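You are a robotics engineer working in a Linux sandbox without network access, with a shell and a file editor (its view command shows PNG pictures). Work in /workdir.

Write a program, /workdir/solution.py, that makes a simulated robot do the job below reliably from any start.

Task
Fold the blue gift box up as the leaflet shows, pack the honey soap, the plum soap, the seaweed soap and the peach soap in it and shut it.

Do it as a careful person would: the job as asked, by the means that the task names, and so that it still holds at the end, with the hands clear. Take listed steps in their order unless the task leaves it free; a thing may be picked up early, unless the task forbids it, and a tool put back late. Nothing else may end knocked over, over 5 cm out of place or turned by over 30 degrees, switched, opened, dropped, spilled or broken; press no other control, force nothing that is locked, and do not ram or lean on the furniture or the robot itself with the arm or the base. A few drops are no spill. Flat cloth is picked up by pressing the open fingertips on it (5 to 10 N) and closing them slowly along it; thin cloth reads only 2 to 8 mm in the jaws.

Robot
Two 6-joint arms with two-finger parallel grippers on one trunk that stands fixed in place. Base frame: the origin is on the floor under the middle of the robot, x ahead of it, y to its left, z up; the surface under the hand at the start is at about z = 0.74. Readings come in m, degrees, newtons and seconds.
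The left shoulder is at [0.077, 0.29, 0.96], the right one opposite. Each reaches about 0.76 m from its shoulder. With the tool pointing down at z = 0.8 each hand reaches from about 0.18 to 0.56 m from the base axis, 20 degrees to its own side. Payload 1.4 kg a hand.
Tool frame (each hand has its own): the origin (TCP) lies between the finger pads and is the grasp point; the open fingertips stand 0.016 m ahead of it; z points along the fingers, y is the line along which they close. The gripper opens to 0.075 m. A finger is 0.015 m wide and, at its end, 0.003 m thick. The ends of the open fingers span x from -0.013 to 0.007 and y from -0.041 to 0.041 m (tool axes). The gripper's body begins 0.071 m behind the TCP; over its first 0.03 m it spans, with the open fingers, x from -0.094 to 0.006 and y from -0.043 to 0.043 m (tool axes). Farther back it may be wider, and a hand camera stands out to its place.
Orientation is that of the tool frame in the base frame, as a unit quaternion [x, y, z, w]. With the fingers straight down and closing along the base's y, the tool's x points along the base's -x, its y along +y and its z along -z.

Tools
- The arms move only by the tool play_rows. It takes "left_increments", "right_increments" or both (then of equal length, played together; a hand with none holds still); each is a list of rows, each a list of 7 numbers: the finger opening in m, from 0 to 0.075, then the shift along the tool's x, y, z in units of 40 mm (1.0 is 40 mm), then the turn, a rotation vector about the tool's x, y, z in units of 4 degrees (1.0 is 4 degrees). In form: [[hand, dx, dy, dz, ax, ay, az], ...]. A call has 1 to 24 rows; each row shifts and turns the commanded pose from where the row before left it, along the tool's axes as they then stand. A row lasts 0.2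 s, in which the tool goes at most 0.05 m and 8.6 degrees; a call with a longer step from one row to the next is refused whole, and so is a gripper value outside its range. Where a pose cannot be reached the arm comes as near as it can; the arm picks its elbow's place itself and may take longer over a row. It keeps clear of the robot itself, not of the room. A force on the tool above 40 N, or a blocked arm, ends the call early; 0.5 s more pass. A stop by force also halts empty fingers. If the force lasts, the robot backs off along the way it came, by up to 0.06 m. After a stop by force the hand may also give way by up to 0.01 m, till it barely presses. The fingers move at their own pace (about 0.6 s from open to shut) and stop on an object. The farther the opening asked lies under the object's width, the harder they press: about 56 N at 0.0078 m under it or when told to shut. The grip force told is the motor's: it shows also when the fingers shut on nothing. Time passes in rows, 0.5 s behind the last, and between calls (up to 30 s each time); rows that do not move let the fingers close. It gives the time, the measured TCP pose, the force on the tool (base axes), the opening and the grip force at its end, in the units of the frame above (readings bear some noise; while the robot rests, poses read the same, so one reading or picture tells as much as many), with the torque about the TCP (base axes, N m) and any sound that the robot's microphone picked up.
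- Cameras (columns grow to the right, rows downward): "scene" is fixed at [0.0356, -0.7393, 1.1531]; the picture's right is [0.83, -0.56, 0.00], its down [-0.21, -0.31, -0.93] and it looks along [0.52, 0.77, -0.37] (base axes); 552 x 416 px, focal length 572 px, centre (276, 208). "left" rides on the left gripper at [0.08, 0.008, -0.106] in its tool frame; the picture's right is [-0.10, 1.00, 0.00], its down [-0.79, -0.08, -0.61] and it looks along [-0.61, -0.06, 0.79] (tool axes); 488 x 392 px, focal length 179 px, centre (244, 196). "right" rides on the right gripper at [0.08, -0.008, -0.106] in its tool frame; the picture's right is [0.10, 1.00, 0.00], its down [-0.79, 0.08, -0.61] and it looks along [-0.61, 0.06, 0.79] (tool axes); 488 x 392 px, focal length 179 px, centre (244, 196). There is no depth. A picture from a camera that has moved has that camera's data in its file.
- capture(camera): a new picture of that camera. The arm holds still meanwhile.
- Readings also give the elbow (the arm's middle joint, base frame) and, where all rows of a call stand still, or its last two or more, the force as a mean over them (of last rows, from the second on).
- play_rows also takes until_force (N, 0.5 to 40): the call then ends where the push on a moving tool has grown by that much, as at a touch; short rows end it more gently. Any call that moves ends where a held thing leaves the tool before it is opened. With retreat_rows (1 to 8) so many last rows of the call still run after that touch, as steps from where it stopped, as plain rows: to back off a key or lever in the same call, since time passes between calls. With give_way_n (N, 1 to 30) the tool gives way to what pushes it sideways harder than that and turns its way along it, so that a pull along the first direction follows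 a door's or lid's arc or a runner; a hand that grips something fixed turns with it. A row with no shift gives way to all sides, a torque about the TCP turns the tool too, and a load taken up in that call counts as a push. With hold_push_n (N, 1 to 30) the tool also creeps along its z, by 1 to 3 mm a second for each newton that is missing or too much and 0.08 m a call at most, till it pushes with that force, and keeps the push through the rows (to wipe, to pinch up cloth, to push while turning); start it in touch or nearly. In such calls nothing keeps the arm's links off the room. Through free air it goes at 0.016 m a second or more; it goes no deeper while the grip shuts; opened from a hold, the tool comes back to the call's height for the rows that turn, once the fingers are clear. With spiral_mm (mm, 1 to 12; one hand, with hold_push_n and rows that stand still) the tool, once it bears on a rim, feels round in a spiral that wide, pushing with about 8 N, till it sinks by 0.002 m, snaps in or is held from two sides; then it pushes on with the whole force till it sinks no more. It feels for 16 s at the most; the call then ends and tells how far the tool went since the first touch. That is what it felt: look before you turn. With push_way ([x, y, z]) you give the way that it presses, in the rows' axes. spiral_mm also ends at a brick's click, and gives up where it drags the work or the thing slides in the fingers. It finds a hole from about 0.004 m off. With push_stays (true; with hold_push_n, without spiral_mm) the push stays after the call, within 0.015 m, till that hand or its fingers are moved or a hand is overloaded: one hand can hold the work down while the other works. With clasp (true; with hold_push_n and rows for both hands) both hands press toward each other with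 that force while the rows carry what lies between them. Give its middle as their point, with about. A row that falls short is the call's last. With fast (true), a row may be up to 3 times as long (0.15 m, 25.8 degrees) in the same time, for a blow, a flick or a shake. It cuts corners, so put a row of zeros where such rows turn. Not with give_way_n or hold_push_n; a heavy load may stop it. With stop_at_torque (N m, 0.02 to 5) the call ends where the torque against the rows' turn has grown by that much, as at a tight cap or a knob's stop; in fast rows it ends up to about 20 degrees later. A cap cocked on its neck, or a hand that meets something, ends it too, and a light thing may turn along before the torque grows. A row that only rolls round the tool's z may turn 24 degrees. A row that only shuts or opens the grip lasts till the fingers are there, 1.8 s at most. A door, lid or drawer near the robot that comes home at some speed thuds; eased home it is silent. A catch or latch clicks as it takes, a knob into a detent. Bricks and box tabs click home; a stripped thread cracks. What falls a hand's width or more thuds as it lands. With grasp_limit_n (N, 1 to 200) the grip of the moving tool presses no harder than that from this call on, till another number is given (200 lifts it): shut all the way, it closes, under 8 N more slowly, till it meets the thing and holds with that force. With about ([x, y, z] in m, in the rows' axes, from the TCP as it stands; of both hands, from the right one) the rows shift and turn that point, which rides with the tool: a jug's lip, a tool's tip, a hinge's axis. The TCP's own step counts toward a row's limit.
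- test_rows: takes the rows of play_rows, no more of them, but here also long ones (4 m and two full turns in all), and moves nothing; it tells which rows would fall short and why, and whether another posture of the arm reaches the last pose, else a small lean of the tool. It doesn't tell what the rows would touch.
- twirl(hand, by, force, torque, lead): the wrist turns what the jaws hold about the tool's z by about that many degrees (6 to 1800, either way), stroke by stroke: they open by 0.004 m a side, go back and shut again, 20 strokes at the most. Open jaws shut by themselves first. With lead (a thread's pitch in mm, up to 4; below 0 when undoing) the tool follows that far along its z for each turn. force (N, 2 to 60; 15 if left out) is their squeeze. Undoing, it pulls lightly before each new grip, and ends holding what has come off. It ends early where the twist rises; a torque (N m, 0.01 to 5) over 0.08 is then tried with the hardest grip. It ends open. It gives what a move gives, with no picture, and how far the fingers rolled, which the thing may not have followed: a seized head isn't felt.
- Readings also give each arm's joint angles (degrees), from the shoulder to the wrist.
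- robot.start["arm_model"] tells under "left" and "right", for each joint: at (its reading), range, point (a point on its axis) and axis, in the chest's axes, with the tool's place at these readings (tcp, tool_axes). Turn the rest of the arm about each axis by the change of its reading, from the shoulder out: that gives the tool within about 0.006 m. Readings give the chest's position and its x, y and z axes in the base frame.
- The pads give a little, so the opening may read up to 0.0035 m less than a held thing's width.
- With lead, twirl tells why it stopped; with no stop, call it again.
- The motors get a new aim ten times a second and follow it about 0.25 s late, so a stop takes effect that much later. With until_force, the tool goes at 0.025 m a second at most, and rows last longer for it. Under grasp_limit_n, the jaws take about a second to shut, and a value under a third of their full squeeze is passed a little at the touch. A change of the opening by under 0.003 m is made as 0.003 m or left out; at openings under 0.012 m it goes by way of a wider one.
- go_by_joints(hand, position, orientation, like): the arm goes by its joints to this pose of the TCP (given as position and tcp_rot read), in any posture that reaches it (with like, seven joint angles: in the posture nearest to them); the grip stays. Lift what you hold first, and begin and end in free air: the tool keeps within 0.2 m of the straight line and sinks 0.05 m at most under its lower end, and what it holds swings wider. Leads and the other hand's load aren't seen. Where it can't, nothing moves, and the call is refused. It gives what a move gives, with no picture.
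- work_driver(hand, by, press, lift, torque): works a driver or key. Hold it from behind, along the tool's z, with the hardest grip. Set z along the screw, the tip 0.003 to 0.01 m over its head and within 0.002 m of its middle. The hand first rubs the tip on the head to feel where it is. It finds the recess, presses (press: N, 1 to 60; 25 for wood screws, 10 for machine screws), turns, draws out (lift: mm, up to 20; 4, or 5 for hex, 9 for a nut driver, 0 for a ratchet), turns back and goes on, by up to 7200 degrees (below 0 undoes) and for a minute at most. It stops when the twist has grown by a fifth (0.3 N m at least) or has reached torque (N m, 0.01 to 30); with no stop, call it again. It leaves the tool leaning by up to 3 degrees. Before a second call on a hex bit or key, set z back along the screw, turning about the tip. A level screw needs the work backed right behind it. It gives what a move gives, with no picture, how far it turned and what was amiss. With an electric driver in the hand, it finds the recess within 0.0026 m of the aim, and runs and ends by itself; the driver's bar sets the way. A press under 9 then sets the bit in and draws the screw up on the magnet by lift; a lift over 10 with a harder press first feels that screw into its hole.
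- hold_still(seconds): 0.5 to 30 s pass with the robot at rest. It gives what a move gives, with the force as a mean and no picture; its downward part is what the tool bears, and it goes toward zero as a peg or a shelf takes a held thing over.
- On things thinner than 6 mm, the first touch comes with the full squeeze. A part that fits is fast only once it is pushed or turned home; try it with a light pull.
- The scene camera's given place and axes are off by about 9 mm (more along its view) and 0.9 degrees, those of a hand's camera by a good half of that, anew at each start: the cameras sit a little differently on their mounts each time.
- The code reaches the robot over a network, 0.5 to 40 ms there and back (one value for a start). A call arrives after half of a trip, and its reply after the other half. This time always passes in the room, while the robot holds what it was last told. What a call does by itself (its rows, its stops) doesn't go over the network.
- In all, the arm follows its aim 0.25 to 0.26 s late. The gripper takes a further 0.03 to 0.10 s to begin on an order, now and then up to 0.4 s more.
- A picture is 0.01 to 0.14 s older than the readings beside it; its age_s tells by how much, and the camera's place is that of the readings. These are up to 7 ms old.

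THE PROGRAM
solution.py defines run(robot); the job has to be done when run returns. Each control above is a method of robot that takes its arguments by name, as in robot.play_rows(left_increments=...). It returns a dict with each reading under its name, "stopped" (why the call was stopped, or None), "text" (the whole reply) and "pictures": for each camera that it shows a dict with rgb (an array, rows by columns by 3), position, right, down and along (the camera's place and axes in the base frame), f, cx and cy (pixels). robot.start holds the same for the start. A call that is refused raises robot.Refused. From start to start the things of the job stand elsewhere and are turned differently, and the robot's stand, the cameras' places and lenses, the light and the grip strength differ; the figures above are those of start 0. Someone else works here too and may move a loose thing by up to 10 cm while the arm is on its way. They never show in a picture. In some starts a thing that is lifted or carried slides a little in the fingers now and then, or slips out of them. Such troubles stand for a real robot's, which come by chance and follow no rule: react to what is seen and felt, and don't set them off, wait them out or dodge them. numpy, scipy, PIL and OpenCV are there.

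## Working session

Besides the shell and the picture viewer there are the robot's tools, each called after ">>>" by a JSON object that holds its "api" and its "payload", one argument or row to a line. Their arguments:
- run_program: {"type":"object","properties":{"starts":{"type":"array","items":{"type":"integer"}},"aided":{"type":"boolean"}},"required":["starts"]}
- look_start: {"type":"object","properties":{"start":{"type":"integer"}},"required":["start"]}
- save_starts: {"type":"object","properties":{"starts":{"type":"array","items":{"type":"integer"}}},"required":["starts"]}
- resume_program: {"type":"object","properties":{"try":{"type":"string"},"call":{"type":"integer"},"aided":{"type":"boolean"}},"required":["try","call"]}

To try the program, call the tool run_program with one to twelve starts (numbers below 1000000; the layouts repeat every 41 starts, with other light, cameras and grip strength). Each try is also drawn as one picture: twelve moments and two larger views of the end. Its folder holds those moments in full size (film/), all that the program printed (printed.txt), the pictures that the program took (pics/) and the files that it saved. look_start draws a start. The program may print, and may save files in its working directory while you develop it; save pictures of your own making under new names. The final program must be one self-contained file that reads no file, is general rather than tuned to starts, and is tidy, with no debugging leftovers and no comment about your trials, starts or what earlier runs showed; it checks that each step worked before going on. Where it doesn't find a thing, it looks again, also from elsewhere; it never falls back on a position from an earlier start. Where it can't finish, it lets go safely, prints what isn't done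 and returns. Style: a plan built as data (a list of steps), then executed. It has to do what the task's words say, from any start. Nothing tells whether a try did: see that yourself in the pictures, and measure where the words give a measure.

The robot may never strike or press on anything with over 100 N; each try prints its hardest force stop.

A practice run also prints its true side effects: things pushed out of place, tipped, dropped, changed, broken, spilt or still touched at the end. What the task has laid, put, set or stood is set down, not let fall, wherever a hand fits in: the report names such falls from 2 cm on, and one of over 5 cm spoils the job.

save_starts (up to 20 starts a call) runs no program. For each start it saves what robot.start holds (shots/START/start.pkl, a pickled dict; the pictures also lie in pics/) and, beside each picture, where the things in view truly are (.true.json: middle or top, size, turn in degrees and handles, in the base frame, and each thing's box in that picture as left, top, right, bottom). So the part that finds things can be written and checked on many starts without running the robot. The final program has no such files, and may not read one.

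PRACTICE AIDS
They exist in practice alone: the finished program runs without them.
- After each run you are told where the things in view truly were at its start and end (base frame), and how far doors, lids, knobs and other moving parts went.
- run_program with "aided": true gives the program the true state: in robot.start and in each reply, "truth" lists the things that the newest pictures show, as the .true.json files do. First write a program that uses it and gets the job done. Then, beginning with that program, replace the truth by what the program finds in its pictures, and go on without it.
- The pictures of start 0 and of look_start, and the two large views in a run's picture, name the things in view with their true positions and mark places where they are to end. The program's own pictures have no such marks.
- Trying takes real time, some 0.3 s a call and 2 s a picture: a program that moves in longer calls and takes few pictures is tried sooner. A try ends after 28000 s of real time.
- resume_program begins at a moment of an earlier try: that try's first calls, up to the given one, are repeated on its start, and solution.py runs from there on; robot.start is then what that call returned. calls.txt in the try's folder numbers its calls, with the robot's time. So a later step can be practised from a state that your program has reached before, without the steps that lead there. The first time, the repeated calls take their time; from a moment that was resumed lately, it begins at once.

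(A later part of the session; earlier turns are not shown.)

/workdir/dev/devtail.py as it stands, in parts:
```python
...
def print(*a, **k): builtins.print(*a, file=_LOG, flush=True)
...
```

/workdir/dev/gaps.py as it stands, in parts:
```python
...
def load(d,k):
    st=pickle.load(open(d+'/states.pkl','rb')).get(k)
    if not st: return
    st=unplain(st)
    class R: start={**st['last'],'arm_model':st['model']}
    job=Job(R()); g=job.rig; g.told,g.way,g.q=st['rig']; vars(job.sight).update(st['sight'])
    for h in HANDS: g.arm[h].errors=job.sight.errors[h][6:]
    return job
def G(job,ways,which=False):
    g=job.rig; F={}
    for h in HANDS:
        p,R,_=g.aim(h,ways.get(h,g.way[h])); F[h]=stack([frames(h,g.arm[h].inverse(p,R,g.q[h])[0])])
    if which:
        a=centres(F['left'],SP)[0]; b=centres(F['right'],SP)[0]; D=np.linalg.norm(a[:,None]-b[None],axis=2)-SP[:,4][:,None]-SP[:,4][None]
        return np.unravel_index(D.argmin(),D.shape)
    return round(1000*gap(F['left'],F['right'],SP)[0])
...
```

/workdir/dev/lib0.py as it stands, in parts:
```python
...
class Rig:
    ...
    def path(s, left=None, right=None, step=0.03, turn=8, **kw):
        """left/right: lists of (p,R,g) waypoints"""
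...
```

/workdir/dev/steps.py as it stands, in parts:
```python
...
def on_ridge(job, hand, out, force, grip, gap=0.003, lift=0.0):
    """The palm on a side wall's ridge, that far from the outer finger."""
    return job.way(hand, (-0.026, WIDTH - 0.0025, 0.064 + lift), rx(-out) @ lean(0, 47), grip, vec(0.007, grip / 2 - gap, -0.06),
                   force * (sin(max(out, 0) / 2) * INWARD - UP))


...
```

```bash
cd /workdir && cat > dev/t6.py <<'E'
import sys; sys.path.insert(0,'/workdir/dev')
from gaps import *
for pat in ('097','099','100'):
  out=[]
  for d in sorted(glob.glob('/workdir/runs/%s*'%pat)):
    job=load(d,23)
    if job: out.append((d.split('start')[1],G(job,{'right':on_ridge(job,'right',-14,23,.012)})))
  print(pat,out)
E
python dev/t6.py; dev/L 100_start23 22 22 | cut -c1-150; dev/L 100_start23 19 21 | cut -c1-150
```

```text
097 [('11', 39), ('13', 25), ('14', 26), ('15', 26), ('16', 19), ('17', 40), ('18', 25), ('3', 25), ('6', 32), ('7', 17)]
099 [('19', 28), ('20', 39), ('22', 24), ('24', 21)]
100 [('0', 45), ('22', 36), ('23', 39), ('24', 36), ('25', 49), ('27', 44), ('28', 32), ('29', 37)]
== 100_start23
STEP 22 roll_side right #271
  m#272 roll_side:1373 r [ -12 -235    9] e[-1  0 -1] F[1 0 0] g0.0/23.4 
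  m#273 roll_side:1374 r [-12 -99  44] e[ 0  0 -2] F[1 1 1] g0.0/23.1 
  m#274 roll_side:1377 r [-12 -98  44] e[-1  1 -3] F[ 0 -1  2] g59.6/0.0 
  m#275 roll_side:1378 r [  3 -98  28] e[-11  10  -1] F[ 2  2 -3] g45.5/0.5 
  L#278 t468 roll_side:1379 (383 8 -3.9) [-0.4 -3.6 -0.9] q0.84/350 ro=92 rt=18 ri=110 !rt 18/12
STEP 22 +review back lid right outer right top right inner #284
  m#285 review:1668 l [23 89 39] e[-4  4 -4] F[ -1   0 -13] g1.1/49.4 
  L#288 t480 review:1669 (383 8 -3.8) [ 0.4 -4.2 -0.8] q0.93/692 B=90 L=-13 ro=50 rt=-8 ri=84 !rt -8/1 !ri 84/70 !rw -17/-22
STEP 22 +hold_ear left #288
STEP 22 roll_side right #288
  m#289 roll_side:1373 r [ -12 -235    9] e[-1 -1 -1] F[0 1 0] g0.0/17.5 
  m#290 roll_side:1374 r [-12 -99  44] e[-1  1 -2] F[0 1 1] g0.0/17.5 
  m#291 roll_side:1377 r [-12 -98  44] e[-4  2 -5] F[ 0 -2  2] g60.3/0.0 
  m#292 roll_side:1378 r [  3 -98  28] e[-12   7   2] F[ 6  5 -9] g47.0/3.4 
  L#295 t504 roll_side:1379 (370 19 -12.3) [-0.6 -2.8 -0.3] q0.77/290 ro=103 rt=17 ri=108 !rfe 89/100 !ro 103/85 !rt 17/-0 !ri 108/124 !lbe 92/100 !rw
== 100_start23
STEP 19 hold_ear left #251
  m#252 hold_ear:1335 l [63 94 95] e[-4 -5  0] F[0 1 0] g35.2/0.1 
  m#253 hold_ear:1336 l [70 94 51] e[-2 -5  2] F[0 0 0] g35.2/0.0 
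  m#254 hold_ear:1337 l [70 94 51] e[-2 -3  1] F[ 1  0 -1] g1.1/48.9 
  m#255 hold_ear:1338 l [21 98 39] e[-4 -1 -4] F[ -2   1 -12] g1.5/50.1 
  L#258 t434 hold_ear:1340 (389 -1 -0.4) [-1.3 -3.5 -0.4] q0.91/390 B=92 L=-12 lbe=94 !ro -7/0
STEP 20 release right #258
  m#259 release:1277 r [-56 -55  44] e[-4  0 -1] F[0 0 0] g25.5/0.0 
  m#260 back_off:1058 r [-55 -95 109] e[-3  1 -4] F[ 0 -2  3] g25.5/0.0 
  m#261 park:1068 r [  48 -239  160] e[-2  3 -4] F[ 0 -1  2] g0.0/23.5 
  L#264 t442 release:1280 (387 -1 -2.3) [ 0.4 -4.1 -1.3] q0.92/872
STEP 21 flatten_wing right #264
  m#265 flatten_wing:1354 r [ 35 -87 129] e[-2  2  1] F[ 1  0 -1] g0.0/22.4 
  m#266 flatten_wing:1355 r [ 111 -109  100] e[-3  2 -2] F[0 0 1] g0.0/23.2 
  m#267 flatten_wing:1356 r [  56 -118  125] e[-1  2 -4] F[-1 -1  2] g0.0/23.2 
  m#268 park:1068 r [  57 -237  160] e[-3  4 -2] F[ 0 -1  1] g0.0/22.5 
  L#271 t452 flatten_wing:1358 (387 -0 -2.4) [ 0.8 -3.3 -1.4] q0.90/859 L=-16 rw=-20
```

```bash
cd /workdir; python dev/mk.py; python -c "print([l+41*k for k,l in enumerate([1,4,8,9,2,5,10,12,21,26,19,20],3)])"
```

```text
[124, 168, 213, 255, 289, 333, 379, 422, 472, 518, 552, 594]
```

>>> {"api": "run_program", "payload": {
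  "starts": [124,168,213,255,289,333,379,422,472,518,552,594],
  "aided": true
}}

```text
start 124: the program ran to its end; ended at 774 s after 493 calls; force stops 0; side effects: none; picture: runs/101_start124/film.png
truly, at the start (base frame, m): blue gift box middle [0.444, 0.04, 0.75], turned -90.0 degrees; honey soap middle [0.33, 0.335, 0.758], turned -41.0 degrees; blue gift box inside top [0.448, 0.04, 0.751], turned -90.0 degrees; plum soap middle [0.526, -0.326, 0.758], turned 73.0 degrees; seaweed soap middle [0.388, 0.405, 0.758], turned 166.0 degrees; peach soap middle [0.44, -0.282, 0.758], turned 54.0 degrees; blue gift box left front ear middle [0.36, 0.158, 0.75], turned to -0.0 degrees (shut 90.0, open 0.0); blue gift box left wall top middle [0.444, 0.198, 0.75], turned to -0.0 degrees (shut 90.0, open 0.0); blue gift box left outer wall middle [0.444, 0.166, 0.75], turned to 0.0 degrees (shut 90.0, open 0.0); blue gift box left inner wall middle [0.444, 0.23, 0.75], turned to -0.0 degrees (shut 90.0, open 0.0); blue gift box front wall middle [0.358, 0.04, 0.75], turned to 0.0 degrees (shut 90.0, open 0.0); blue gift box left back ear middle [0.528, 0.158, 0.75], turned to 0.0 degrees (shut 90.0, open 0.0); blue gift box back wall middle [0.53, 0.04, 0.75], turned to -0.0 degrees (shut 90.0, open 0.0); gift box work board middle [0.528, 0.04, 0.744], turned -90.0 degrees; blue gift box left lid wing middle [0.616, 0.15, 0.75], turned to 0.0 degrees (shut 90.0, open 0.0); blue gift box right front ear middle [0.36, -0.078, 0.75], turned to -0.0 degrees (shut 90.0, open 0.0)
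truly, at the end (base frame, m): blue gift box right wall top middle [0.389, -0.103, 0.81], turned to 88.2 degrees (shut 90.0, open 0.0); blue gift box left wall top middle [0.398, 0.085, 0.81], turned to 86.4 degrees (shut 90.0, open 0.0); blue gift box left outer wall middle [0.398, 0.087, 0.78], turned to 89.6 degrees (shut 90.0, open 0.0); blue gift box right outer wall middle [0.389, -0.105, 0.78], turned to 89.6 degrees (shut 90.0, open 0.0); blue gift box right lid wing middle [0.389, -0.097, 0.785], turned to 89.2 degrees (shut 90.0, open 0.0); blue gift box left inner wall middle [0.398, 0.082, 0.781], turned to 92.9 degrees (shut 90.0, open 0.0); blue gift box right inner wall middle [0.389, -0.1, 0.781], turned to 91.1 degrees (shut 90.0, open 0.0); blue gift box lid middle [0.394, -0.009, 0.808], turned to 91.5 degrees (shut 90.0, open 0.0); gift box work board middle [0.528, 0.04, 0.744], turned -90.0 degrees; blue gift box tuck flap middle [0.339, -0.006, 0.779], turned to 88.0 degrees (shut 90.0, open 0.0); blue gift box front wall middle [0.337, -0.006, 0.78], turned to 89.3 degrees (shut 90.0, open 0.0)
truly, parts that move: blue gift box left front ear turns from 90 (shut) to 0 (open) degrees: -0 at the start, -78.4 to 172 on the way, 89.5 at the end; blue gift box left wall top turns from 90 (shut) to 0 (open) degrees: -0 at the start, -0.3 to 87.6 on the way, 86.4 at the end; blue gift box left outer wall turns from 90 (shut) to 0 (open) degrees: 0 at the start, 0 to 90.5 on the way, 89.6 at the end; blue gift box left inner wall turns from 90 (shut) to 0 (open) degrees: -0 at the start, -0 to 138.6 on the way, 92.9 at the end; blue gift box front wall turns from 90 (shut) to 0 (open) degrees: 0 at the start, 0 to 165.5 on the way, 89.3 at the end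; blue gift box left back ear turns from 90 (shut) to 0 (open) degrees: 0 at the start, 0 to 172 on the way, 89.5 at the end; blue gift box back wall turns from 90 (shut) to 0 (open) degrees: -0 at the start, -0 to 135.6 on the way, 91.3 at the end; blue gift box left lid wing turns from 90 (shut) to 0 (open) degrees: 0 at the start, -0.1 to 172 on the way, 89.1 at the end

start 168: the program ran to its end; ended at 881 s after 579 calls; force stops 0; side effects: none; picture: runs/101_start168/film.png
truly, at the start (base frame, m): blue gift box middle [0.415, -0.051, 0.75], turned -131.0 degrees; honey soap middle [0.298, 0.276, 0.758], turned -78.0 degrees; blue gift box inside top [0.418, -0.054, 0.751], turned -131.0 degrees; plum soap middle [0.403, -0.44, 0.758], turned 42.0 degrees; seaweed soap middle [0.326, 0.202, 0.758], turned -165.0 degrees; peach soap middle [0.526, -0.34, 0.758], turned 6.0 degrees; blue gift box right wall top middle [0.312, -0.171, 0.75], turned to -0.0 degrees (shut 90.0, open 0.0); blue gift box right inner wall middle [0.291, -0.195, 0.75], turned to -0.0 degrees (shut 90.0, open 0.0); blue gift box right outer wall middle [0.333, -0.147, 0.75], turned to 0.0 degrees (shut 90.0, open 0.0); blue gift box right front ear middle [0.274, -0.086, 0.75], turned to -0.0 degrees (shut 90.0, open 0.0); blue gift box right back ear middle [0.402, -0.196, 0.75], turned to 0.0 degrees (shut 90.0, open 0.0); blue gift box front wall middle [0.35, 0.005, 0.75], turned to 0.0 degrees (shut 90.0, open 0.0); blue gift box back wall middle [0.48, -0.107, 0.75], turned to -0.0 degrees (shut 90.0, open 0.0); blue gift box right lid wing middle [0.474, -0.247, 0.75], turned to 0.0 degrees (shut 90.0, open 0.0); blue gift box left front ear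 middle [0.428, 0.094, 0.75], turned to -0.0 degrees (shut 90.0, open 0.0); gift box work board middle [0.478, -0.06, 0.744], turned -90.0 degrees
truly, at the end (base frame, m): blue gift box right wall top middle [0.374, -0.093, 0.81], turned to 89.9 degrees (shut 90.0, open 0.0); blue gift box left wall top middle [0.381, 0.094, 0.81], turned to 91.2 degrees (shut 90.0, open 0.0); blue gift box right outer wall middle [0.374, -0.095, 0.78], turned to 89.6 degrees (shut 90.0, open 0.0); blue gift box right lid wing middle [0.374, -0.087, 0.785], turned to 89.0 degrees (shut 90.0, open 0.0); blue gift box left outer wall middle [0.381, 0.097, 0.78], turned to 89.6 degrees (shut 90.0, open 0.0); blue gift box right inner wall middle [0.374, -0.09, 0.781], turned to 89.4 degrees (shut 90.0, open 0.0); blue gift box left lid wing middle [0.38, 0.087, 0.785], turned to 92.2 degrees (shut 90.0, open 0.0); blue gift box left inner wall middle [0.381, 0.092, 0.78], turned to 88.1 degrees (shut 90.0, open 0.0); gift box work board middle [0.478, -0.06, 0.744], turned -90.0 degrees; blue gift box lid middle [0.378, 0.001, 0.808], turned to 91.5 degrees (shut 90.0, open 0.0); blue gift box back wall middle [0.433, -0.001, 0.78], turned to 90.7 degrees (shut 90.0, open 0.0); blue gift box tuck flap middle [0.323, 0.003, 0.779], turned to 88.0 degrees (shut 90.0, open 0.0); blue gift box front wall middle [0.321, 0.003, 0.78], turned to 89.3 degrees (shut 90.0, open 0.0); soap cake work board middle [0.603, -0.06, 0.567], turned -90.0 degrees
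truly, parts that move: blue gift box right wall top turns from 90 (shut) to 0 (open) degrees: -0 at the start, -0.3 to 91.1 on the way, 89.9 at the end; blue gift box right inner wall turns from 90 (shut) to 0 (open) degrees: -0 at the start, -0 to 131.5 on the way, 89.4 at the end; blue gift box right outer wall turns from 90 (shut) to 0 (open) degrees: 0 at the start, 0 to 90.5 on the way, 89.6 at the end; blue gift box right front ear turns from 90 (shut) to 0 (open) degrees: -0 at the start, -77.6 to 172 on the way, 89.5 at the end; blue gift box right back ear turns from 90 (shut) to 0 (open) degrees: 0 at the start, -4.6 to 172 on the way, 89.5 at the end; blue gift box front wall turns from 90 (shut) to 0 (open) degrees: 0 at the start, 0 to 165.5 on the way, 89.3 at the end; blue gift box back wall turns from 90 (shut) to 0 (open) degrees: -0 at the start, -0 to 124.9 on the way, 90.7 at the end; blue gift box right lid wing turns from 90 (shut) to 0 (open) degrees: 0 at the start, -67 to 172 on the way, 89 at the end

start 213: the program ran to its end; ended at 857 s after 568 calls; force stops 1, the hardest at 42 N; side effects: none; picture: runs/101_start213/film.png
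truly, at the start (base frame, m): blue gift box middle [0.444, 0.04, 0.75], turned -90.0 degrees; honey soap middle [0.616, 0.274, 0.758], turned 46.0 degrees; blue gift box inside top [0.448, 0.04, 0.751], turned -90.0 degrees; plum soap middle [0.419, -0.224, 0.758], turned -10.0 degrees; seaweed soap middle [0.455, 0.388, 0.758], turned 130.0 degrees; peach soap middle [0.596, -0.22, 0.758], turned 47.0 degrees; blue gift box right front ear middle [0.36, -0.078, 0.75], turned to -0.0 degrees (shut 90.0, open 0.0); blue gift box right outer wall middle [0.444, -0.086, 0.75], turned to 0.0 degrees (shut 90.0, open 0.0); blue gift box right wall top middle [0.444, -0.118, 0.75], turned to -0.0 degrees (shut 90.0, open 0.0); blue gift box left front ear middle [0.36, 0.158, 0.75], turned to -0.0 degrees (shut 90.0, open 0.0); blue gift box right inner wall middle [0.444, -0.15, 0.75], turned to -0.0 degrees (shut 90.0, open 0.0); blue gift box front wall middle [0.358, 0.04, 0.75], turned to 0.0 degrees (shut 90.0, open 0.0); blue gift box left outer wall middle [0.444, 0.166, 0.75], turned to 0.0 degrees (shut 90.0, open 0.0); blue gift box left wall top middle [0.444, 0.198, 0.75], turned to -0.0 degrees (shut 90.0, open 0.0); blue gift box left inner wall middle [0.444, 0.23, 0.75], turned to -0.0 degrees (shut 90.0, open 0.0); blue gift box right back ear middle [0.528, -0.078, 0.75], turned to 0.0 degrees (shut 90.0, open 0.0)
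truly, at the end (base frame, m): blue gift box right wall top middle [0.383, -0.088, 0.81], turned to 87.0 degrees (shut 90.0, open 0.0); blue gift box left wall top middle [0.376, 0.099, 0.81], turned to 95.6 degrees (shut 90.0, open 0.0); blue gift box right outer wall middle [0.383, -0.09, 0.78], turned to 89.6 degrees (shut 90.0, open 0.0); blue gift box right lid wing middle [0.383, -0.082, 0.785], turned to 89.7 degrees (shut 90.0, open 0.0); blue gift box right inner wall middle [0.383, -0.085, 0.781], turned to 92.3 degrees (shut 90.0, open 0.0); blue gift box left outer wall middle [0.376, 0.101, 0.78], turned to 89.6 degrees (shut 90.0, open 0.0); blue gift box left lid wing middle [0.376, 0.093, 0.785], turned to 89.0 degrees (shut 90.0, open 0.0); blue gift box left inner wall middle [0.376, 0.096, 0.78], turned to 83.7 degrees (shut 90.0, open 0.0); blue gift box lid middle [0.38, 0.006, 0.808], turned to 91.5 degrees (shut 90.0, open 0.0); blue gift box back wall middle [0.435, 0.008, 0.78], turned to 90.7 degrees (shut 90.0, open 0.0); gift box work board middle [0.528, 0.04, 0.744], turned -90.0 degrees; blue gift box front wall middle [0.323, 0.003, 0.78], turned to 89.3 degrees (shut 90.0, open 0.0)
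truly, parts that move: blue gift box right front ear turns from 90 (shut) to 0 (open) degrees: -0 at the start, -77.5 to 172 on the way, 89.5 at the end; blue gift box right outer wall turns from 90 (shut) to 0 (open) degrees: 0 at the start, 0 to 90.5 on the way, 89.6 at the end; blue gift box right wall top turns from 90 (shut) to 0 (open) degrees: -0 at the start, -0.3 to 88.3 on the way, 87 at the end; blue gift box left front ear turns from 90 (shut) to 0 (open) degrees: -0 at the start, -77.5 to 172 on the way, 89.5 at the end; blue gift box right inner wall turns from 90 (shut) to 0 (open) degrees: -0 at the start, -0 to 137.8 on the way, 92.3 at the end; blue gift box front wall turns from 90 (shut) to 0 (open) degrees: 0 at the start, 0 to 165.1 on the way, 89.3 at the end; blue gift box left outer wall turns from 90 (shut) to 0 (open) degrees: 0 at the start, 0 to 90.5 on the way, 89.6 at the end; blue gift box left wall top turns from 90 (shut) to 0 (open) degrees: -0 at the start, -0.3 to 96.8 on the way, 95.6 at the end

start 255: the program ran to its end; ended at 805 s after 523 calls; force stops 0; side effects: none; picture: runs/101_start255/film.png
truly, at the start (base frame, m): blue gift box middle [0.444, 0.04, 0.75], turned -90.0 degrees; honey soap middle [0.593, 0.247, 0.758], turned -168.0 degrees; blue gift box inside top [0.448, 0.04, 0.751], turned -90.0 degrees; plum soap middle [0.591, -0.195, 0.758], turned 50.0 degrees; seaweed soap middle [0.569, 0.38, 0.758], turned -136.0 degrees; peach soap middle [0.385, -0.225, 0.758], turned 141.0 degrees; blue gift box right front ear middle [0.36, -0.078, 0.75], turned to -0.0 degrees (shut 90.0, open 0.0); blue gift box front wall middle [0.358, 0.04, 0.75], turned to 0.0 degrees (shut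 90.0, open 0.0); blue gift box right outer wall middle [0.444, -0.086, 0.75], turned to 0.0 degrees (shut 90.0, open 0.0); blue gift box right wall top middle [0.444, -0.118, 0.75], turned to -0.0 degrees (shut 90.0, open 0.0); blue gift box right inner wall middle [0.444, -0.15, 0.75], turned to -0.0 degrees (shut 90.0, open 0.0); blue gift box left front ear middle [0.36, 0.158, 0.75], turned to -0.0 degrees (shut 90.0, open 0.0); blue gift box right back ear middle [0.528, -0.078, 0.75], turned to 0.0 degrees (shut 90.0, open 0.0); blue gift box back wall middle [0.53, 0.04, 0.75], turned to -0.0 degrees (shut 90.0, open 0.0); gift box work board middle [0.528, 0.04, 0.744], turned -90.0 degrees; blue gift box left outer wall middle [0.444, 0.166, 0.75], turned to 0.0 degrees (shut 90.0, open 0.0)
truly, at the end (base frame, m): blue gift box left wall top middle [0.401, 0.091, 0.81], turned to 86.4 degrees (shut 90.0, open 0.0); blue gift box right wall top middle [0.387, -0.096, 0.81], turned to 94.0 degrees (shut 90.0, open 0.0); blue gift box left outer wall middle [0.401, 0.093, 0.78], turned to 89.6 degrees (shut 90.0, open 0.0); blue gift box left lid wing middle [0.4, 0.085, 0.785], turned to 89.0 degrees (shut 90.0, open 0.0); blue gift box left inner wall middle [0.401, 0.088, 0.781], turned to 92.9 degrees (shut 90.0, open 0.0); blue gift box right outer wall middle [0.387, -0.098, 0.78], turned to 89.6 degrees (shut 90.0, open 0.0); blue gift box right lid wing middle [0.387, -0.09, 0.785], turned to 89.0 degrees (shut 90.0, open 0.0); blue gift box right inner wall middle [0.387, -0.093, 0.78], turned to 85.3 degrees (shut 90.0, open 0.0); blue gift box lid middle [0.394, -0.003, 0.808], turned to 91.3 degrees (shut 90.0, open 0.0); gift box work board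 middle [0.528, 0.04, 0.744], turned -90.0 degrees; blue gift box tuck flap middle [0.34, 0.001, 0.779], turned to 88.2 degrees (shut 90.0, open 0.0); blue gift box front wall middle [0.338, 0.002, 0.78], turned to 89.4 degrees (shut 90.0, open 0.0)
truly, parts that move: blue gift box right front ear turns from 90 (shut) to 0 (open) degrees: -0 at the start, -77.9 to 172 on the way, 89.5 at the end; blue gift box front wall turns from 90 (shut) to 0 (open) degrees: 0 at the start, 0 to 165.5 on the way, 89.4 at the end; blue gift box right outer wall turns from 90 (shut) to 0 (open) degrees: 0 at the start, 0 to 90.5 on the way, 89.6 at the end; blue gift box right wall top turns from 90 (shut) to 0 (open) degrees: -0 at the start, -0.2 to 96.2 on the way, 94 at the end; blue gift box right inner wall turns from 90 (shut) to 0 (open) degrees: -0 at the start, -0 to 128.6 on the way, 85.3 at the end; blue gift box left front ear turns from 90 (shut) to 0 (open) degrees: -0 at the start, -77.9 to 172 on the way, 89.5 at the end; blue gift box right back ear turns from 90 (shut) to 0 (open) degrees: 0 at the start, 0 to 172 on the way, 91.6 at the end; blue gift box back wall turns from 90 (shut) to 0 (open) degrees: -0 at the start, -0 to 136.6 on the way, 91.3 at the end

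start 289: the program ran to its end; ended at 310 s after 202 calls; force stops 0; side effects: none; picture: runs/101_start289/film.png
truly, at the start (base frame, m): blue gift box middle [0.47, 0.121, 0.75], turned -92.0 degrees; honey soap middle [0.578, 0.412, 0.758], turned -31.0 degrees; blue gift box inside top [0.474, 0.121, 0.751], turned -92.0 degrees; plum soap middle [0.604, -0.144, 0.758], turned 56.0 degrees; seaweed soap middle [0.502, 0.469, 0.758], turned -161.0 degrees; peach soap middle [0.541, -0.26, 0.758], turned 66.0 degrees; blue gift box left front ear middle [0.39, 0.242, 0.75], turned to -0.0 degrees (shut 90.0, open 0.0); blue gift box front wall middle [0.384, 0.124, 0.75], turned to 0.0 degrees (shut 90.0, open 0.0); blue gift box left outer wall middle [0.475, 0.247, 0.75], turned to 0.0 degrees (shut 90.0, open 0.0); blue gift box left wall top middle [0.476, 0.279, 0.75], turned to -0.0 degrees (shut 90.0, open 0.0); blue gift box left inner wall middle [0.477, 0.311, 0.75], turned to -0.0 degrees (shut 90.0, open 0.0); blue gift box right front ear middle [0.381, 0.006, 0.75], turned to -0.0 degrees (shut 90.0, open 0.0); blue gift box left back ear middle [0.559, 0.236, 0.75], turned to 0.0 degrees (shut 90.0, open 0.0); gift box work board middle [0.528, 0.09, 0.744], turned -90.0 degrees; blue gift box back wall middle [0.556, 0.118, 0.75], turned to -0.0 degrees (shut 90.0, open 0.0); blue gift box right outer wall middle [0.465, -0.005, 0.75], turned to 0.0 degrees (shut 90.0, open 0.0)
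truly, at the end (base frame, m): blue gift box middle [0.392, 0.004, 0.75], turned -89.0 degrees; honey soap middle [0.578, 0.412, 0.758], turned -31.0 degrees; blue gift box inside top [0.396, 0.004, 0.751], turned -89.0 degrees; plum soap middle [0.64, -0.237, 0.758], turned 61.0 degrees; seaweed soap middle [0.502, 0.469, 0.758], turned -161.0 degrees; peach soap middle [0.477, -0.29, 0.758], turned 70.0 degrees; blue gift box left inner wall middle [0.391, 0.191, 0.763], turned to 26.2 degrees (shut 90.0, open 0.0); blue gift box right inner wall middle [0.394, -0.183, 0.762], turned to 24.9 degrees (shut 90.0, open 0.0); blue gift box left wall top middle [0.391, 0.163, 0.75], turned to -0.1 degrees (shut 90.0, open 0.0); blue gift box right wall top middle [0.394, -0.154, 0.75], turned to -0.1 degrees (shut 90.0, open 0.0); blue gift box left outer wall middle [0.391, 0.13, 0.75], turned to 0.0 degrees (shut 90.0, open 0.0); blue gift box left back ear middle [0.476, 0.123, 0.75], turned to 0.0 degrees (shut 90.0, open 0.0); blue gift box right outer wall middle [0.394, -0.122, 0.75], turned to 0.0 degrees (shut 90.0, open 0.0); blue gift box right back ear middle [0.478, -0.113, 0.75], turned to 0.0 degrees (shut 90.0, open 0.0); blue gift box left front ear middle [0.307, 0.122, 0.75], turned to 0.0 degrees (shut 90.0, open 0.0); blue gift box right lid wing middle [0.566, -0.093, 0.77], turned to 60.2 degrees (shut 90.0, open 0.0)
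truly, parts that move: blue gift box left front ear turns from 90 (shut) to 0 (open) degrees: -0 at the start, -0 to -0 on the way, 0 at the end; blue gift box front wall turns from 90 (shut) to 0 (open) degrees: 0 at the start, 0 to 0 on the way, 0 at the end; blue gift box left outer wall turns from 90 (shut) to 0 (open) degrees: 0 at the start, 0 to 4.2 on the way, 0 at the end; blue gift box left wall top turns from 90 (shut) to 0 (open) degrees: -0 at the start, -0.3 to 13.7 on the way, -0.1 at the end; blue gift box left inner wall turns from 90 (shut) to 0 (open) degrees: -0 at the start, -0 to 59 on the way, 26.2 at the end; blue gift box right front ear turns from 90 (shut) to 0 (open) degrees: -0 at the start, -0 to -0 on the way, 0 at the end; blue gift box left back ear turns from 90 (shut) to 0 (open) degrees: 0 at the start, 0 to 0 on the way, 0 at the end; blue gift box back wall turns from 90 (shut) to 0 (open) degrees: -0 at the start, -0 to 2.4 on the way, -0 at the end

start 333: the program ran to its end; ended at 752 s after 485 calls; force stops 1, the hardest at 40 N; side effects: none; picture: runs/101_start333/film.png
truly, at the start (base frame, m): blue gift box middle [0.432, 0.005, 0.75], turned -44.0 degrees; honey soap middle [0.557, 0.348, 0.758], turned -1.0 degrees; blue gift box inside top [0.435, 0.008, 0.751], turned -44.0 degrees; plum soap middle [0.306, -0.199, 0.758], turned 107.0 degrees; seaweed soap middle [0.379, 0.458, 0.758], turned -149.0 degrees; peach soap middle [0.518, -0.294, 0.758], turned 36.0 degrees; blue gift box left inner wall middle [0.294, 0.136, 0.75], turned to -0.0 degrees (shut 90.0, open 0.0); blue gift box left wall top middle [0.317, 0.114, 0.75], turned to -0.0 degrees (shut 90.0, open 0.0);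 blue gift box left outer wall middle [0.341, 0.092, 0.75], turned to 0.0 degrees (shut 90.0, open 0.0); blue gift box left back ear middle [0.404, 0.148, 0.75], turned to 0.0 degrees (shut 90.0, open 0.0); blue gift box left front ear middle [0.288, 0.025, 0.75], turned to -0.0 degrees (shut 90.0, open 0.0); blue gift box left lid wing middle [0.471, 0.206, 0.75], turned to 0.0 degrees (shut 90.0, open 0.0); gift box work board middle [0.478, 0.09, 0.744], turned -90.0 degrees; blue gift box back wall middle [0.491, 0.067, 0.75], turned to -0.0 degrees (shut 90.0, open 0.0); blue gift box front wall middle [0.373, -0.057, 0.75], turned to 0.0 degrees (shut 90.0, open 0.0); blue gift box lid middle [0.55, 0.129, 0.75], turned to 0.0 degrees (shut 90.0, open 0.0)
truly, at the end (base frame, m): blue gift box left wall top middle [0.376, 0.091, 0.81], turned to 86.6 degrees (shut 90.0, open 0.0); blue gift box right wall top middle [0.369, -0.097, 0.81], turned to 93.9 degrees (shut 90.0, open 0.0); blue gift box left outer wall middle [0.376, 0.093, 0.78], turned to 89.6 degrees (shut 90.0, open 0.0); blue gift box left lid wing middle [0.376, 0.084, 0.785], turned to 90.0 degrees (shut 90.0, open 0.0); blue gift box left inner wall middle [0.376, 0.088, 0.781], turned to 92.7 degrees (shut 90.0, open 0.0); blue gift box right outer wall middle [0.369, -0.099, 0.78], turned to 89.6 degrees (shut 90.0, open 0.0); blue gift box right lid wing middle [0.369, -0.091, 0.785], turned to 89.0 degrees (shut 90.0, open 0.0); blue gift box right inner wall middle [0.369, -0.094, 0.78], turned to 85.4 degrees (shut 90.0, open 0.0); gift box work board middle [0.478, 0.09, 0.744], turned -90.0 degrees; blue gift box lid middle [0.373, -0.003, 0.808], turned to 91.5 degrees (shut 90.0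, open 0.0); blue gift box tuck flap middle [0.319, -0.001, 0.779], turned to 88.0 degrees (shut 90.0, open 0.0); blue gift box front wall middle [0.316, -0.001, 0.78], turned to 89.4 degrees (shut 90.0, open 0.0); gift box leaflet middle [0.833, 0.091, 0.873], turned -93.0 degrees
truly, parts that move: blue gift box left inner wall turns from 90 (shut) to 0 (open) degrees: -0 at the start, -0 to 133.5 on the way, 92.7 at the end; blue gift box left wall top turns from 90 (shut) to 0 (open) degrees: -0 at the start, -0.4 to 87.4 on the way, 86.6 at the end; blue gift box left outer wall turns from 90 (shut) to 0 (open) degrees: 0 at the start, 0 to 90.5 on the way, 89.6 at the end; blue gift box left back ear turns from 90 (shut) to 0 (open) degrees: 0 at the start, -3.4 to 172 on the way, 89.5 at the end; blue gift box left front ear turns from 90 (shut) to 0 (open) degrees: -0 at the start, -78.4 to 172 on the way, 89.5 at the end; blue gift box left lid wing turns from 90 (shut) to 0 (open) degrees: 0 at the start, 0 to 172 on the way, 90 at the end; blue gift box back wall turns from 90 (shut) to 0 (open) degrees: -0 at the start, -0 to 120.5 on the way, 91.3 at the end; blue gift box front wall turns from 90 (shut) to 0 (open) degrees: 0 at the start, 0 to 165.6 on the way, 89.4 at the end

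start 379: the program ran to its end; ended at 798 s after 523 calls; force stops 0; side effects: none; picture: runs/101_start379/film.png
truly, at the start (base frame, m): blue gift box middle [0.395, 0.092, 0.75], turned -90.0 degrees; honey soap middle [0.572, 0.325, 0.758], turned -68.0 degrees; blue gift box inside top [0.399, 0.092, 0.751], turned -90.0 degrees; plum soap middle [0.344, -0.265, 0.758], turned 87.0 degrees; seaweed soap middle [0.331, 0.361, 0.758], turned -112.0 degrees; peach soap middle [0.285, -0.159, 0.758], turned -90.0 degrees; blue gift box left front ear middle [0.311, 0.21, 0.75], turned to -0.0 degrees (shut 90.0, open 0.0); blue gift box left outer wall middle [0.395, 0.218, 0.75], turned to 0.0 degrees (shut 90.0, open 0.0); blue gift box left wall top middle [0.395, 0.25, 0.75], turned to -0.0 degrees (shut 90.0, open 0.0); blue gift box left inner wall middle [0.395, 0.282, 0.75], turned to -0.0 degrees (shut 90.0, open 0.0); blue gift box right front ear middle [0.311, -0.026, 0.75], turned to -0.0 degrees (shut 90.0, open 0.0); blue gift box front wall middle [0.31, 0.092, 0.75], turned to 0.0 degrees (shut 90.0, open 0.0); blue gift box left back ear middle [0.48, 0.21, 0.75], turned to 0.0 degrees (shut 90.0, open 0.0); blue gift box right wall top middle [0.395, -0.067, 0.75], turned to -0.0 degrees (shut 90.0, open 0.0); blue gift box right inner wall middle [0.395, -0.098, 0.75], turned to -0.0 degrees (shut 90.0, open 0.0); blue gift box right outer wall middle [0.395, -0.034, 0.75], turned to 0.0 degrees (shut 90.0, open 0.0)
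truly, at the end (base frame, m): blue gift box left wall top middle [0.397, 0.094, 0.81], turned to 86.7 degrees (shut 90.0, open 0.0); blue gift box right wall top middle [0.396, -0.094, 0.81], turned to 88.1 degrees (shut 90.0, open 0.0); blue gift box left outer wall middle [0.397, 0.096, 0.78], turned to 89.6 degrees (shut 90.0, open 0.0); blue gift box right outer wall middle [0.396, -0.096, 0.78], turned to 89.6 degrees (shut 90.0, open 0.0); blue gift box left lid wing middle [0.397, 0.088, 0.785], turned to 89.0 degrees (shut 90.0, open 0.0); blue gift box right lid wing middle [0.396, -0.088, 0.785], turned to 89.0 degrees (shut 90.0, open 0.0); blue gift box left inner wall middle [0.397, 0.091, 0.781], turned to 92.6 degrees (shut 90.0, open 0.0); blue gift box right inner wall middle [0.396, -0.091, 0.781], turned to 91.2 degrees (shut 90.0, open 0.0); gift box work board middle [0.48, 0.092, 0.744], turned -90.0 degrees; blue gift box lid middle [0.397, 0.0, 0.808], turned to 91.5 degrees (shut 90.0, open 0.0); blue gift box tuck flap middle [0.342, 0.0, 0.779], turned to 88.0 degrees (shut 90.0, open 0.0); blue gift box front wall middle [0.34, 0.0, 0.78], turned to 89.4 degrees (shut 90.0, open 0.0); gift box leaflet middle [0.83, 0.055, 0.873], turned -92.0 degrees
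truly, parts that move: blue gift box left front ear turns from 90 (shut) to 0 (open) degrees: -0 at the start, -78.6 to 172 on the way, 89.5 at the end; blue gift box left outer wall turns from 90 (shut) to 0 (open) degrees: 0 at the start, 0 to 90.4 on the way, 89.6 at the end; blue gift box left wall top turns from 90 (shut) to 0 (open) degrees: -0 at the start, -0.3 to 87.9 on the way, 86.7 at the end; blue gift box left inner wall turns from 90 (shut) to 0 (open) degrees: -0 at the start, -0 to 132.5 on the way, 92.6 at the end; blue gift box right front ear turns from 90 (shut) to 0 (open) degrees: -0 at the start, -78.6 to 172 on the way, 89.5 at the end; blue gift box front wall turns from 90 (shut) to 0 (open) degrees: 0 at the start, 0 to 165.3 on the way, 89.4 at the end; blue gift box left back ear turns from 90 (shut) to 0 (open) degrees: 0 at the start, -0.9 to 172 on the way, 89.5 at the end; blue gift box right wall top turns from 90 (shut) to 0 (open) degrees: -0 at the start, -0.4 to 89.4 on the way, 88.1 at the end

start 422: the program ran to its end; ended at 805 s after 528 calls; force stops 0; side effects: none; picture: runs/101_start422/film.png
truly, at the start (base frame, m): blue gift box middle [0.344, 0.14, 0.75], turned -90.0 degrees; honey soap middle [0.436, 0.338, 0.758], turned -27.0 degrees; blue gift box inside top [0.348, 0.14, 0.751], turned -90.0 degrees; plum soap middle [0.226, -0.179, 0.758], turned -140.0 degrees; seaweed soap middle [0.447, 0.517, 0.758], turned 63.0 degrees; peach soap middle [0.358, -0.182, 0.758], turned 113.0 degrees; blue gift box right front ear middle [0.26, 0.022, 0.75], turned to -0.0 degrees (shut 90.0, open 0.0); blue gift box left inner wall middle [0.344, 0.33, 0.75], turned to -0.0 degrees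 (shut 90.0, open 0.0); blue gift box left wall top middle [0.344, 0.298, 0.75], turned to -0.0 degrees (shut 90.0, open 0.0); blue gift box right outer wall middle [0.344, 0.014, 0.75], turned to 0.0 degrees (shut 90.0, open 0.0); blue gift box right wall top middle [0.344, -0.018, 0.75], turned to -0.0 degrees (shut 90.0, open 0.0); blue gift box right inner wall middle [0.344, -0.05, 0.75], turned to -0.0 degrees (shut 90.0, open 0.0); blue gift box left outer wall middle [0.344, 0.266, 0.75], turned to 0.0 degrees (shut 90.0, open 0.0); blue gift box left front ear middle [0.26, 0.258, 0.75], turned to -0.0 degrees (shut 90.0, open 0.0); blue gift box front wall middle [0.258, 0.14, 0.75], turned to 0.0 degrees (shut 90.0, open 0.0); blue gift box left back ear middle [0.428, 0.258, 0.75], turned to 0.0 degrees (shut 90.0, open 0.0)
truly, at the end (base frame, m): blue gift box left wall top middle [0.39, 0.101, 0.81], turned to 84.9 degrees (shut 90.0, open 0.0); blue gift box right wall top middle [0.377, -0.087, 0.81], turned to 90.4 degrees (shut 90.0, open 0.0); blue gift box left outer wall middle [0.39, 0.103, 0.78], turned to 89.6 degrees (shut 90.0, open 0.0); blue gift box left lid wing middle [0.389, 0.095, 0.785], turned to 89.0 degrees (shut 90.0, open 0.0); blue gift box left inner wall middle [0.39, 0.098, 0.781], turned to 94.4 degrees (shut 90.0, open 0.0); gift box work board middle [0.428, 0.14, 0.744], turned -90.0 degrees; blue gift box right outer wall middle [0.377, -0.089, 0.78], turned to 89.6 degrees (shut 90.0, open 0.0); blue gift box right lid wing middle [0.377, -0.081, 0.785], turned to 89.0 degrees (shut 90.0, open 0.0); blue gift box right inner wall middle [0.377, -0.084, 0.78], turned to 88.9 degrees (shut 90.0, open 0.0); blue gift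 box lid middle [0.383, 0.007, 0.808], turned to 91.0 degrees (shut 90.0, open 0.0); blue gift box tuck flap middle [0.329, 0.011, 0.779], turned to 88.6 degrees (shut 90.0, open 0.0); blue gift box front wall middle [0.327, 0.011, 0.78], turned to 89.3 degrees (shut 90.0, open 0.0); gift box leaflet middle [0.781, 0.024, 0.873], turned -90.0 degrees
truly, parts that move: blue gift box right front ear turns from 90 (shut) to 0 (open) degrees: -0 at the start, -78.4 to 172 on the way, 89.5 at the end; blue gift box left inner wall turns from 90 (shut) to 0 (open) degrees: -0 at the start, -0 to 136.5 on the way, 94.4 at the end; blue gift box left wall top turns from 90 (shut) to 0 (open) degrees: -0 at the start, -0.2 to 87.5 on the way, 84.9 at the end; blue gift box right outer wall turns from 90 (shut) to 0 (open) degrees: 0 at the start, 0 to 90.4 on the way, 89.6 at the end; blue gift box right wall top turns from 90 (shut) to 0 (open) degrees: -0 at the start, -0.2 to 92.9 on the way, 90.4 at the end; blue gift box right inner wall turns from 90 (shut) to 0 (open) degrees: -0 at the start, -0 to 128.8 on the way, 88.9 at the end; blue gift box left outer wall turns from 90 (shut) to 0 (open) degrees: 0 at the start, 0 to 90.5 on the way, 89.6 at the end; blue gift box left front ear turns from 90 (shut) to 0 (open) degrees: -0 at the start, -78.4 to 172 on the way, 89.5 at the end

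start 472: the program ran to its end; ended at 851 s after 554 calls; force stops 2, the hardest at 40 N; side effects: none; picture: runs/101_start472/film.png
truly, at the start (base frame, m): blue gift box middle [0.344, 0.09, 0.75], turned -90.0 degrees; honey soap middle [0.436, 0.333, 0.758], turned -46.0 degrees; blue gift box inside top [0.348, 0.09, 0.751], turned -90.0 degrees; plum soap middle [0.236, -0.124, 0.758], turned 148.0 degrees; seaweed soap middle [0.423, 0.484, 0.758], turned -26.0 degrees; peach soap middle [0.49, -0.2, 0.758], turned -46.0 degrees; blue gift box right front ear middle [0.26, -0.028, 0.75], turned to -0.0 degrees (shut 90.0, open 0.0); blue gift box left inner wall middle [0.344, 0.28, 0.75], turned to -0.0 degrees (shut 90.0, open 0.0); blue gift box right outer wall middle [0.344, -0.036, 0.75], turned to 0.0 degrees (shut 90.0, open 0.0); blue gift box left wall top middle [0.344, 0.248, 0.75], turned to -0.0 degrees (shut 90.0, open 0.0); blue gift box right wall top middle [0.344, -0.068, 0.75], turned to -0.0 degrees (shut 90.0, open 0.0); blue gift box left outer wall middle [0.344, 0.216, 0.75], turned to 0.0 degrees (shut 90.0, open 0.0); blue gift box front wall middle [0.258, 0.09, 0.75], turned to 0.0 degrees (shut 90.0, open 0.0); blue gift box right inner wall middle [0.344, -0.1, 0.75], turned to -0.0 degrees (shut 90.0, open 0.0); blue gift box left front ear middle [0.26, 0.208, 0.75], turned to -0.0 degrees (shut 90.0, open 0.0); blue gift box left back ear middle [0.428, 0.208, 0.75], turned to 0.0 degrees (shut 90.0, open 0.0)
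truly, at the end (base frame, m): blue gift box right wall top middle [0.392, -0.091, 0.81], turned to 88.9 degrees (shut 90.0, open 0.0); blue gift box left wall top middle [0.386, 0.097, 0.81], turned to 95.7 degrees (shut 90.0, open 0.0); blue gift box right outer wall middle [0.392, -0.093, 0.78], turned to 89.6 degrees (shut 90.0, open 0.0); blue gift box right lid wing middle [0.392, -0.085, 0.785], turned to 89.0 degrees (shut 90.0, open 0.0); blue gift box right inner wall middle [0.392, -0.088, 0.781], turned to 90.4 degrees (shut 90.0, open 0.0); blue gift box left outer wall middle [0.386, 0.099, 0.78], turned to 89.6 degrees (shut 90.0, open 0.0); blue gift box left lid wing middle [0.386, 0.091, 0.785], turned to 89.2 degrees (shut 90.0, open 0.0); blue gift box left inner wall middle [0.386, 0.094, 0.78], turned to 83.6 degrees (shut 90.0, open 0.0); gift box work board middle [0.428, 0.09, 0.744], turned -90.0 degrees; blue gift box lid middle [0.39, 0.003, 0.808], turned to 91.5 degrees (shut 90.0, open 0.0); blue gift box back wall middle [0.445, 0.005, 0.78], turned to 90.7 degrees (shut 90.0, open 0.0); blue gift box front wall middle [0.333, 0.001, 0.78], turned to 89.4 degrees (shut 90.0, open 0.0); gift box leaflet middle [0.791, 0.065, 0.873], turned -88.0 degrees
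truly, parts that move: blue gift box right front ear turns from 90 (shut) to 0 (open) degrees: -0 at the start, -77.6 to 172 on the way, 89.5 at the end; blue gift box left inner wall turns from 90 (shut) to 0 (open) degrees: -0 at the start, -0 to 133.1 on the way, 83.6 at the end; blue gift box right outer wall turns from 90 (shut) to 0 (open) degrees: 0 at the start, 0 to 90.5 on the way, 89.6 at the end; blue gift box left wall top turns from 90 (shut) to 0 (open) degrees: -0 at the start, -0.2 to 97.2 on the way, 95.7 at the end; blue gift box right wall top turns from 90 (shut) to 0 (open) degrees: -0 at the start, -0.3 to 90 on the way, 88.9 at the end; blue gift box left outer wall turns from 90 (shut) to 0 (open) degrees: 0 at the start, 0 to 90.5 on the way, 89.6 at the end; blue gift box front wall turns from 90 (shut) to 0 (open) degrees: 0 at the start, 0 to 165.3 on the way, 89.4 at the end; blue gift box right inner wall turns from 90 (shut) to 0 (open) degrees: -0 at the start, -0 to 130.2 on the way, 90.4 at the end

start 518: the program ran to its end; ended at 825 s after 541 calls; force stops 0; side effects: none; picture: runs/101_start518/film.png
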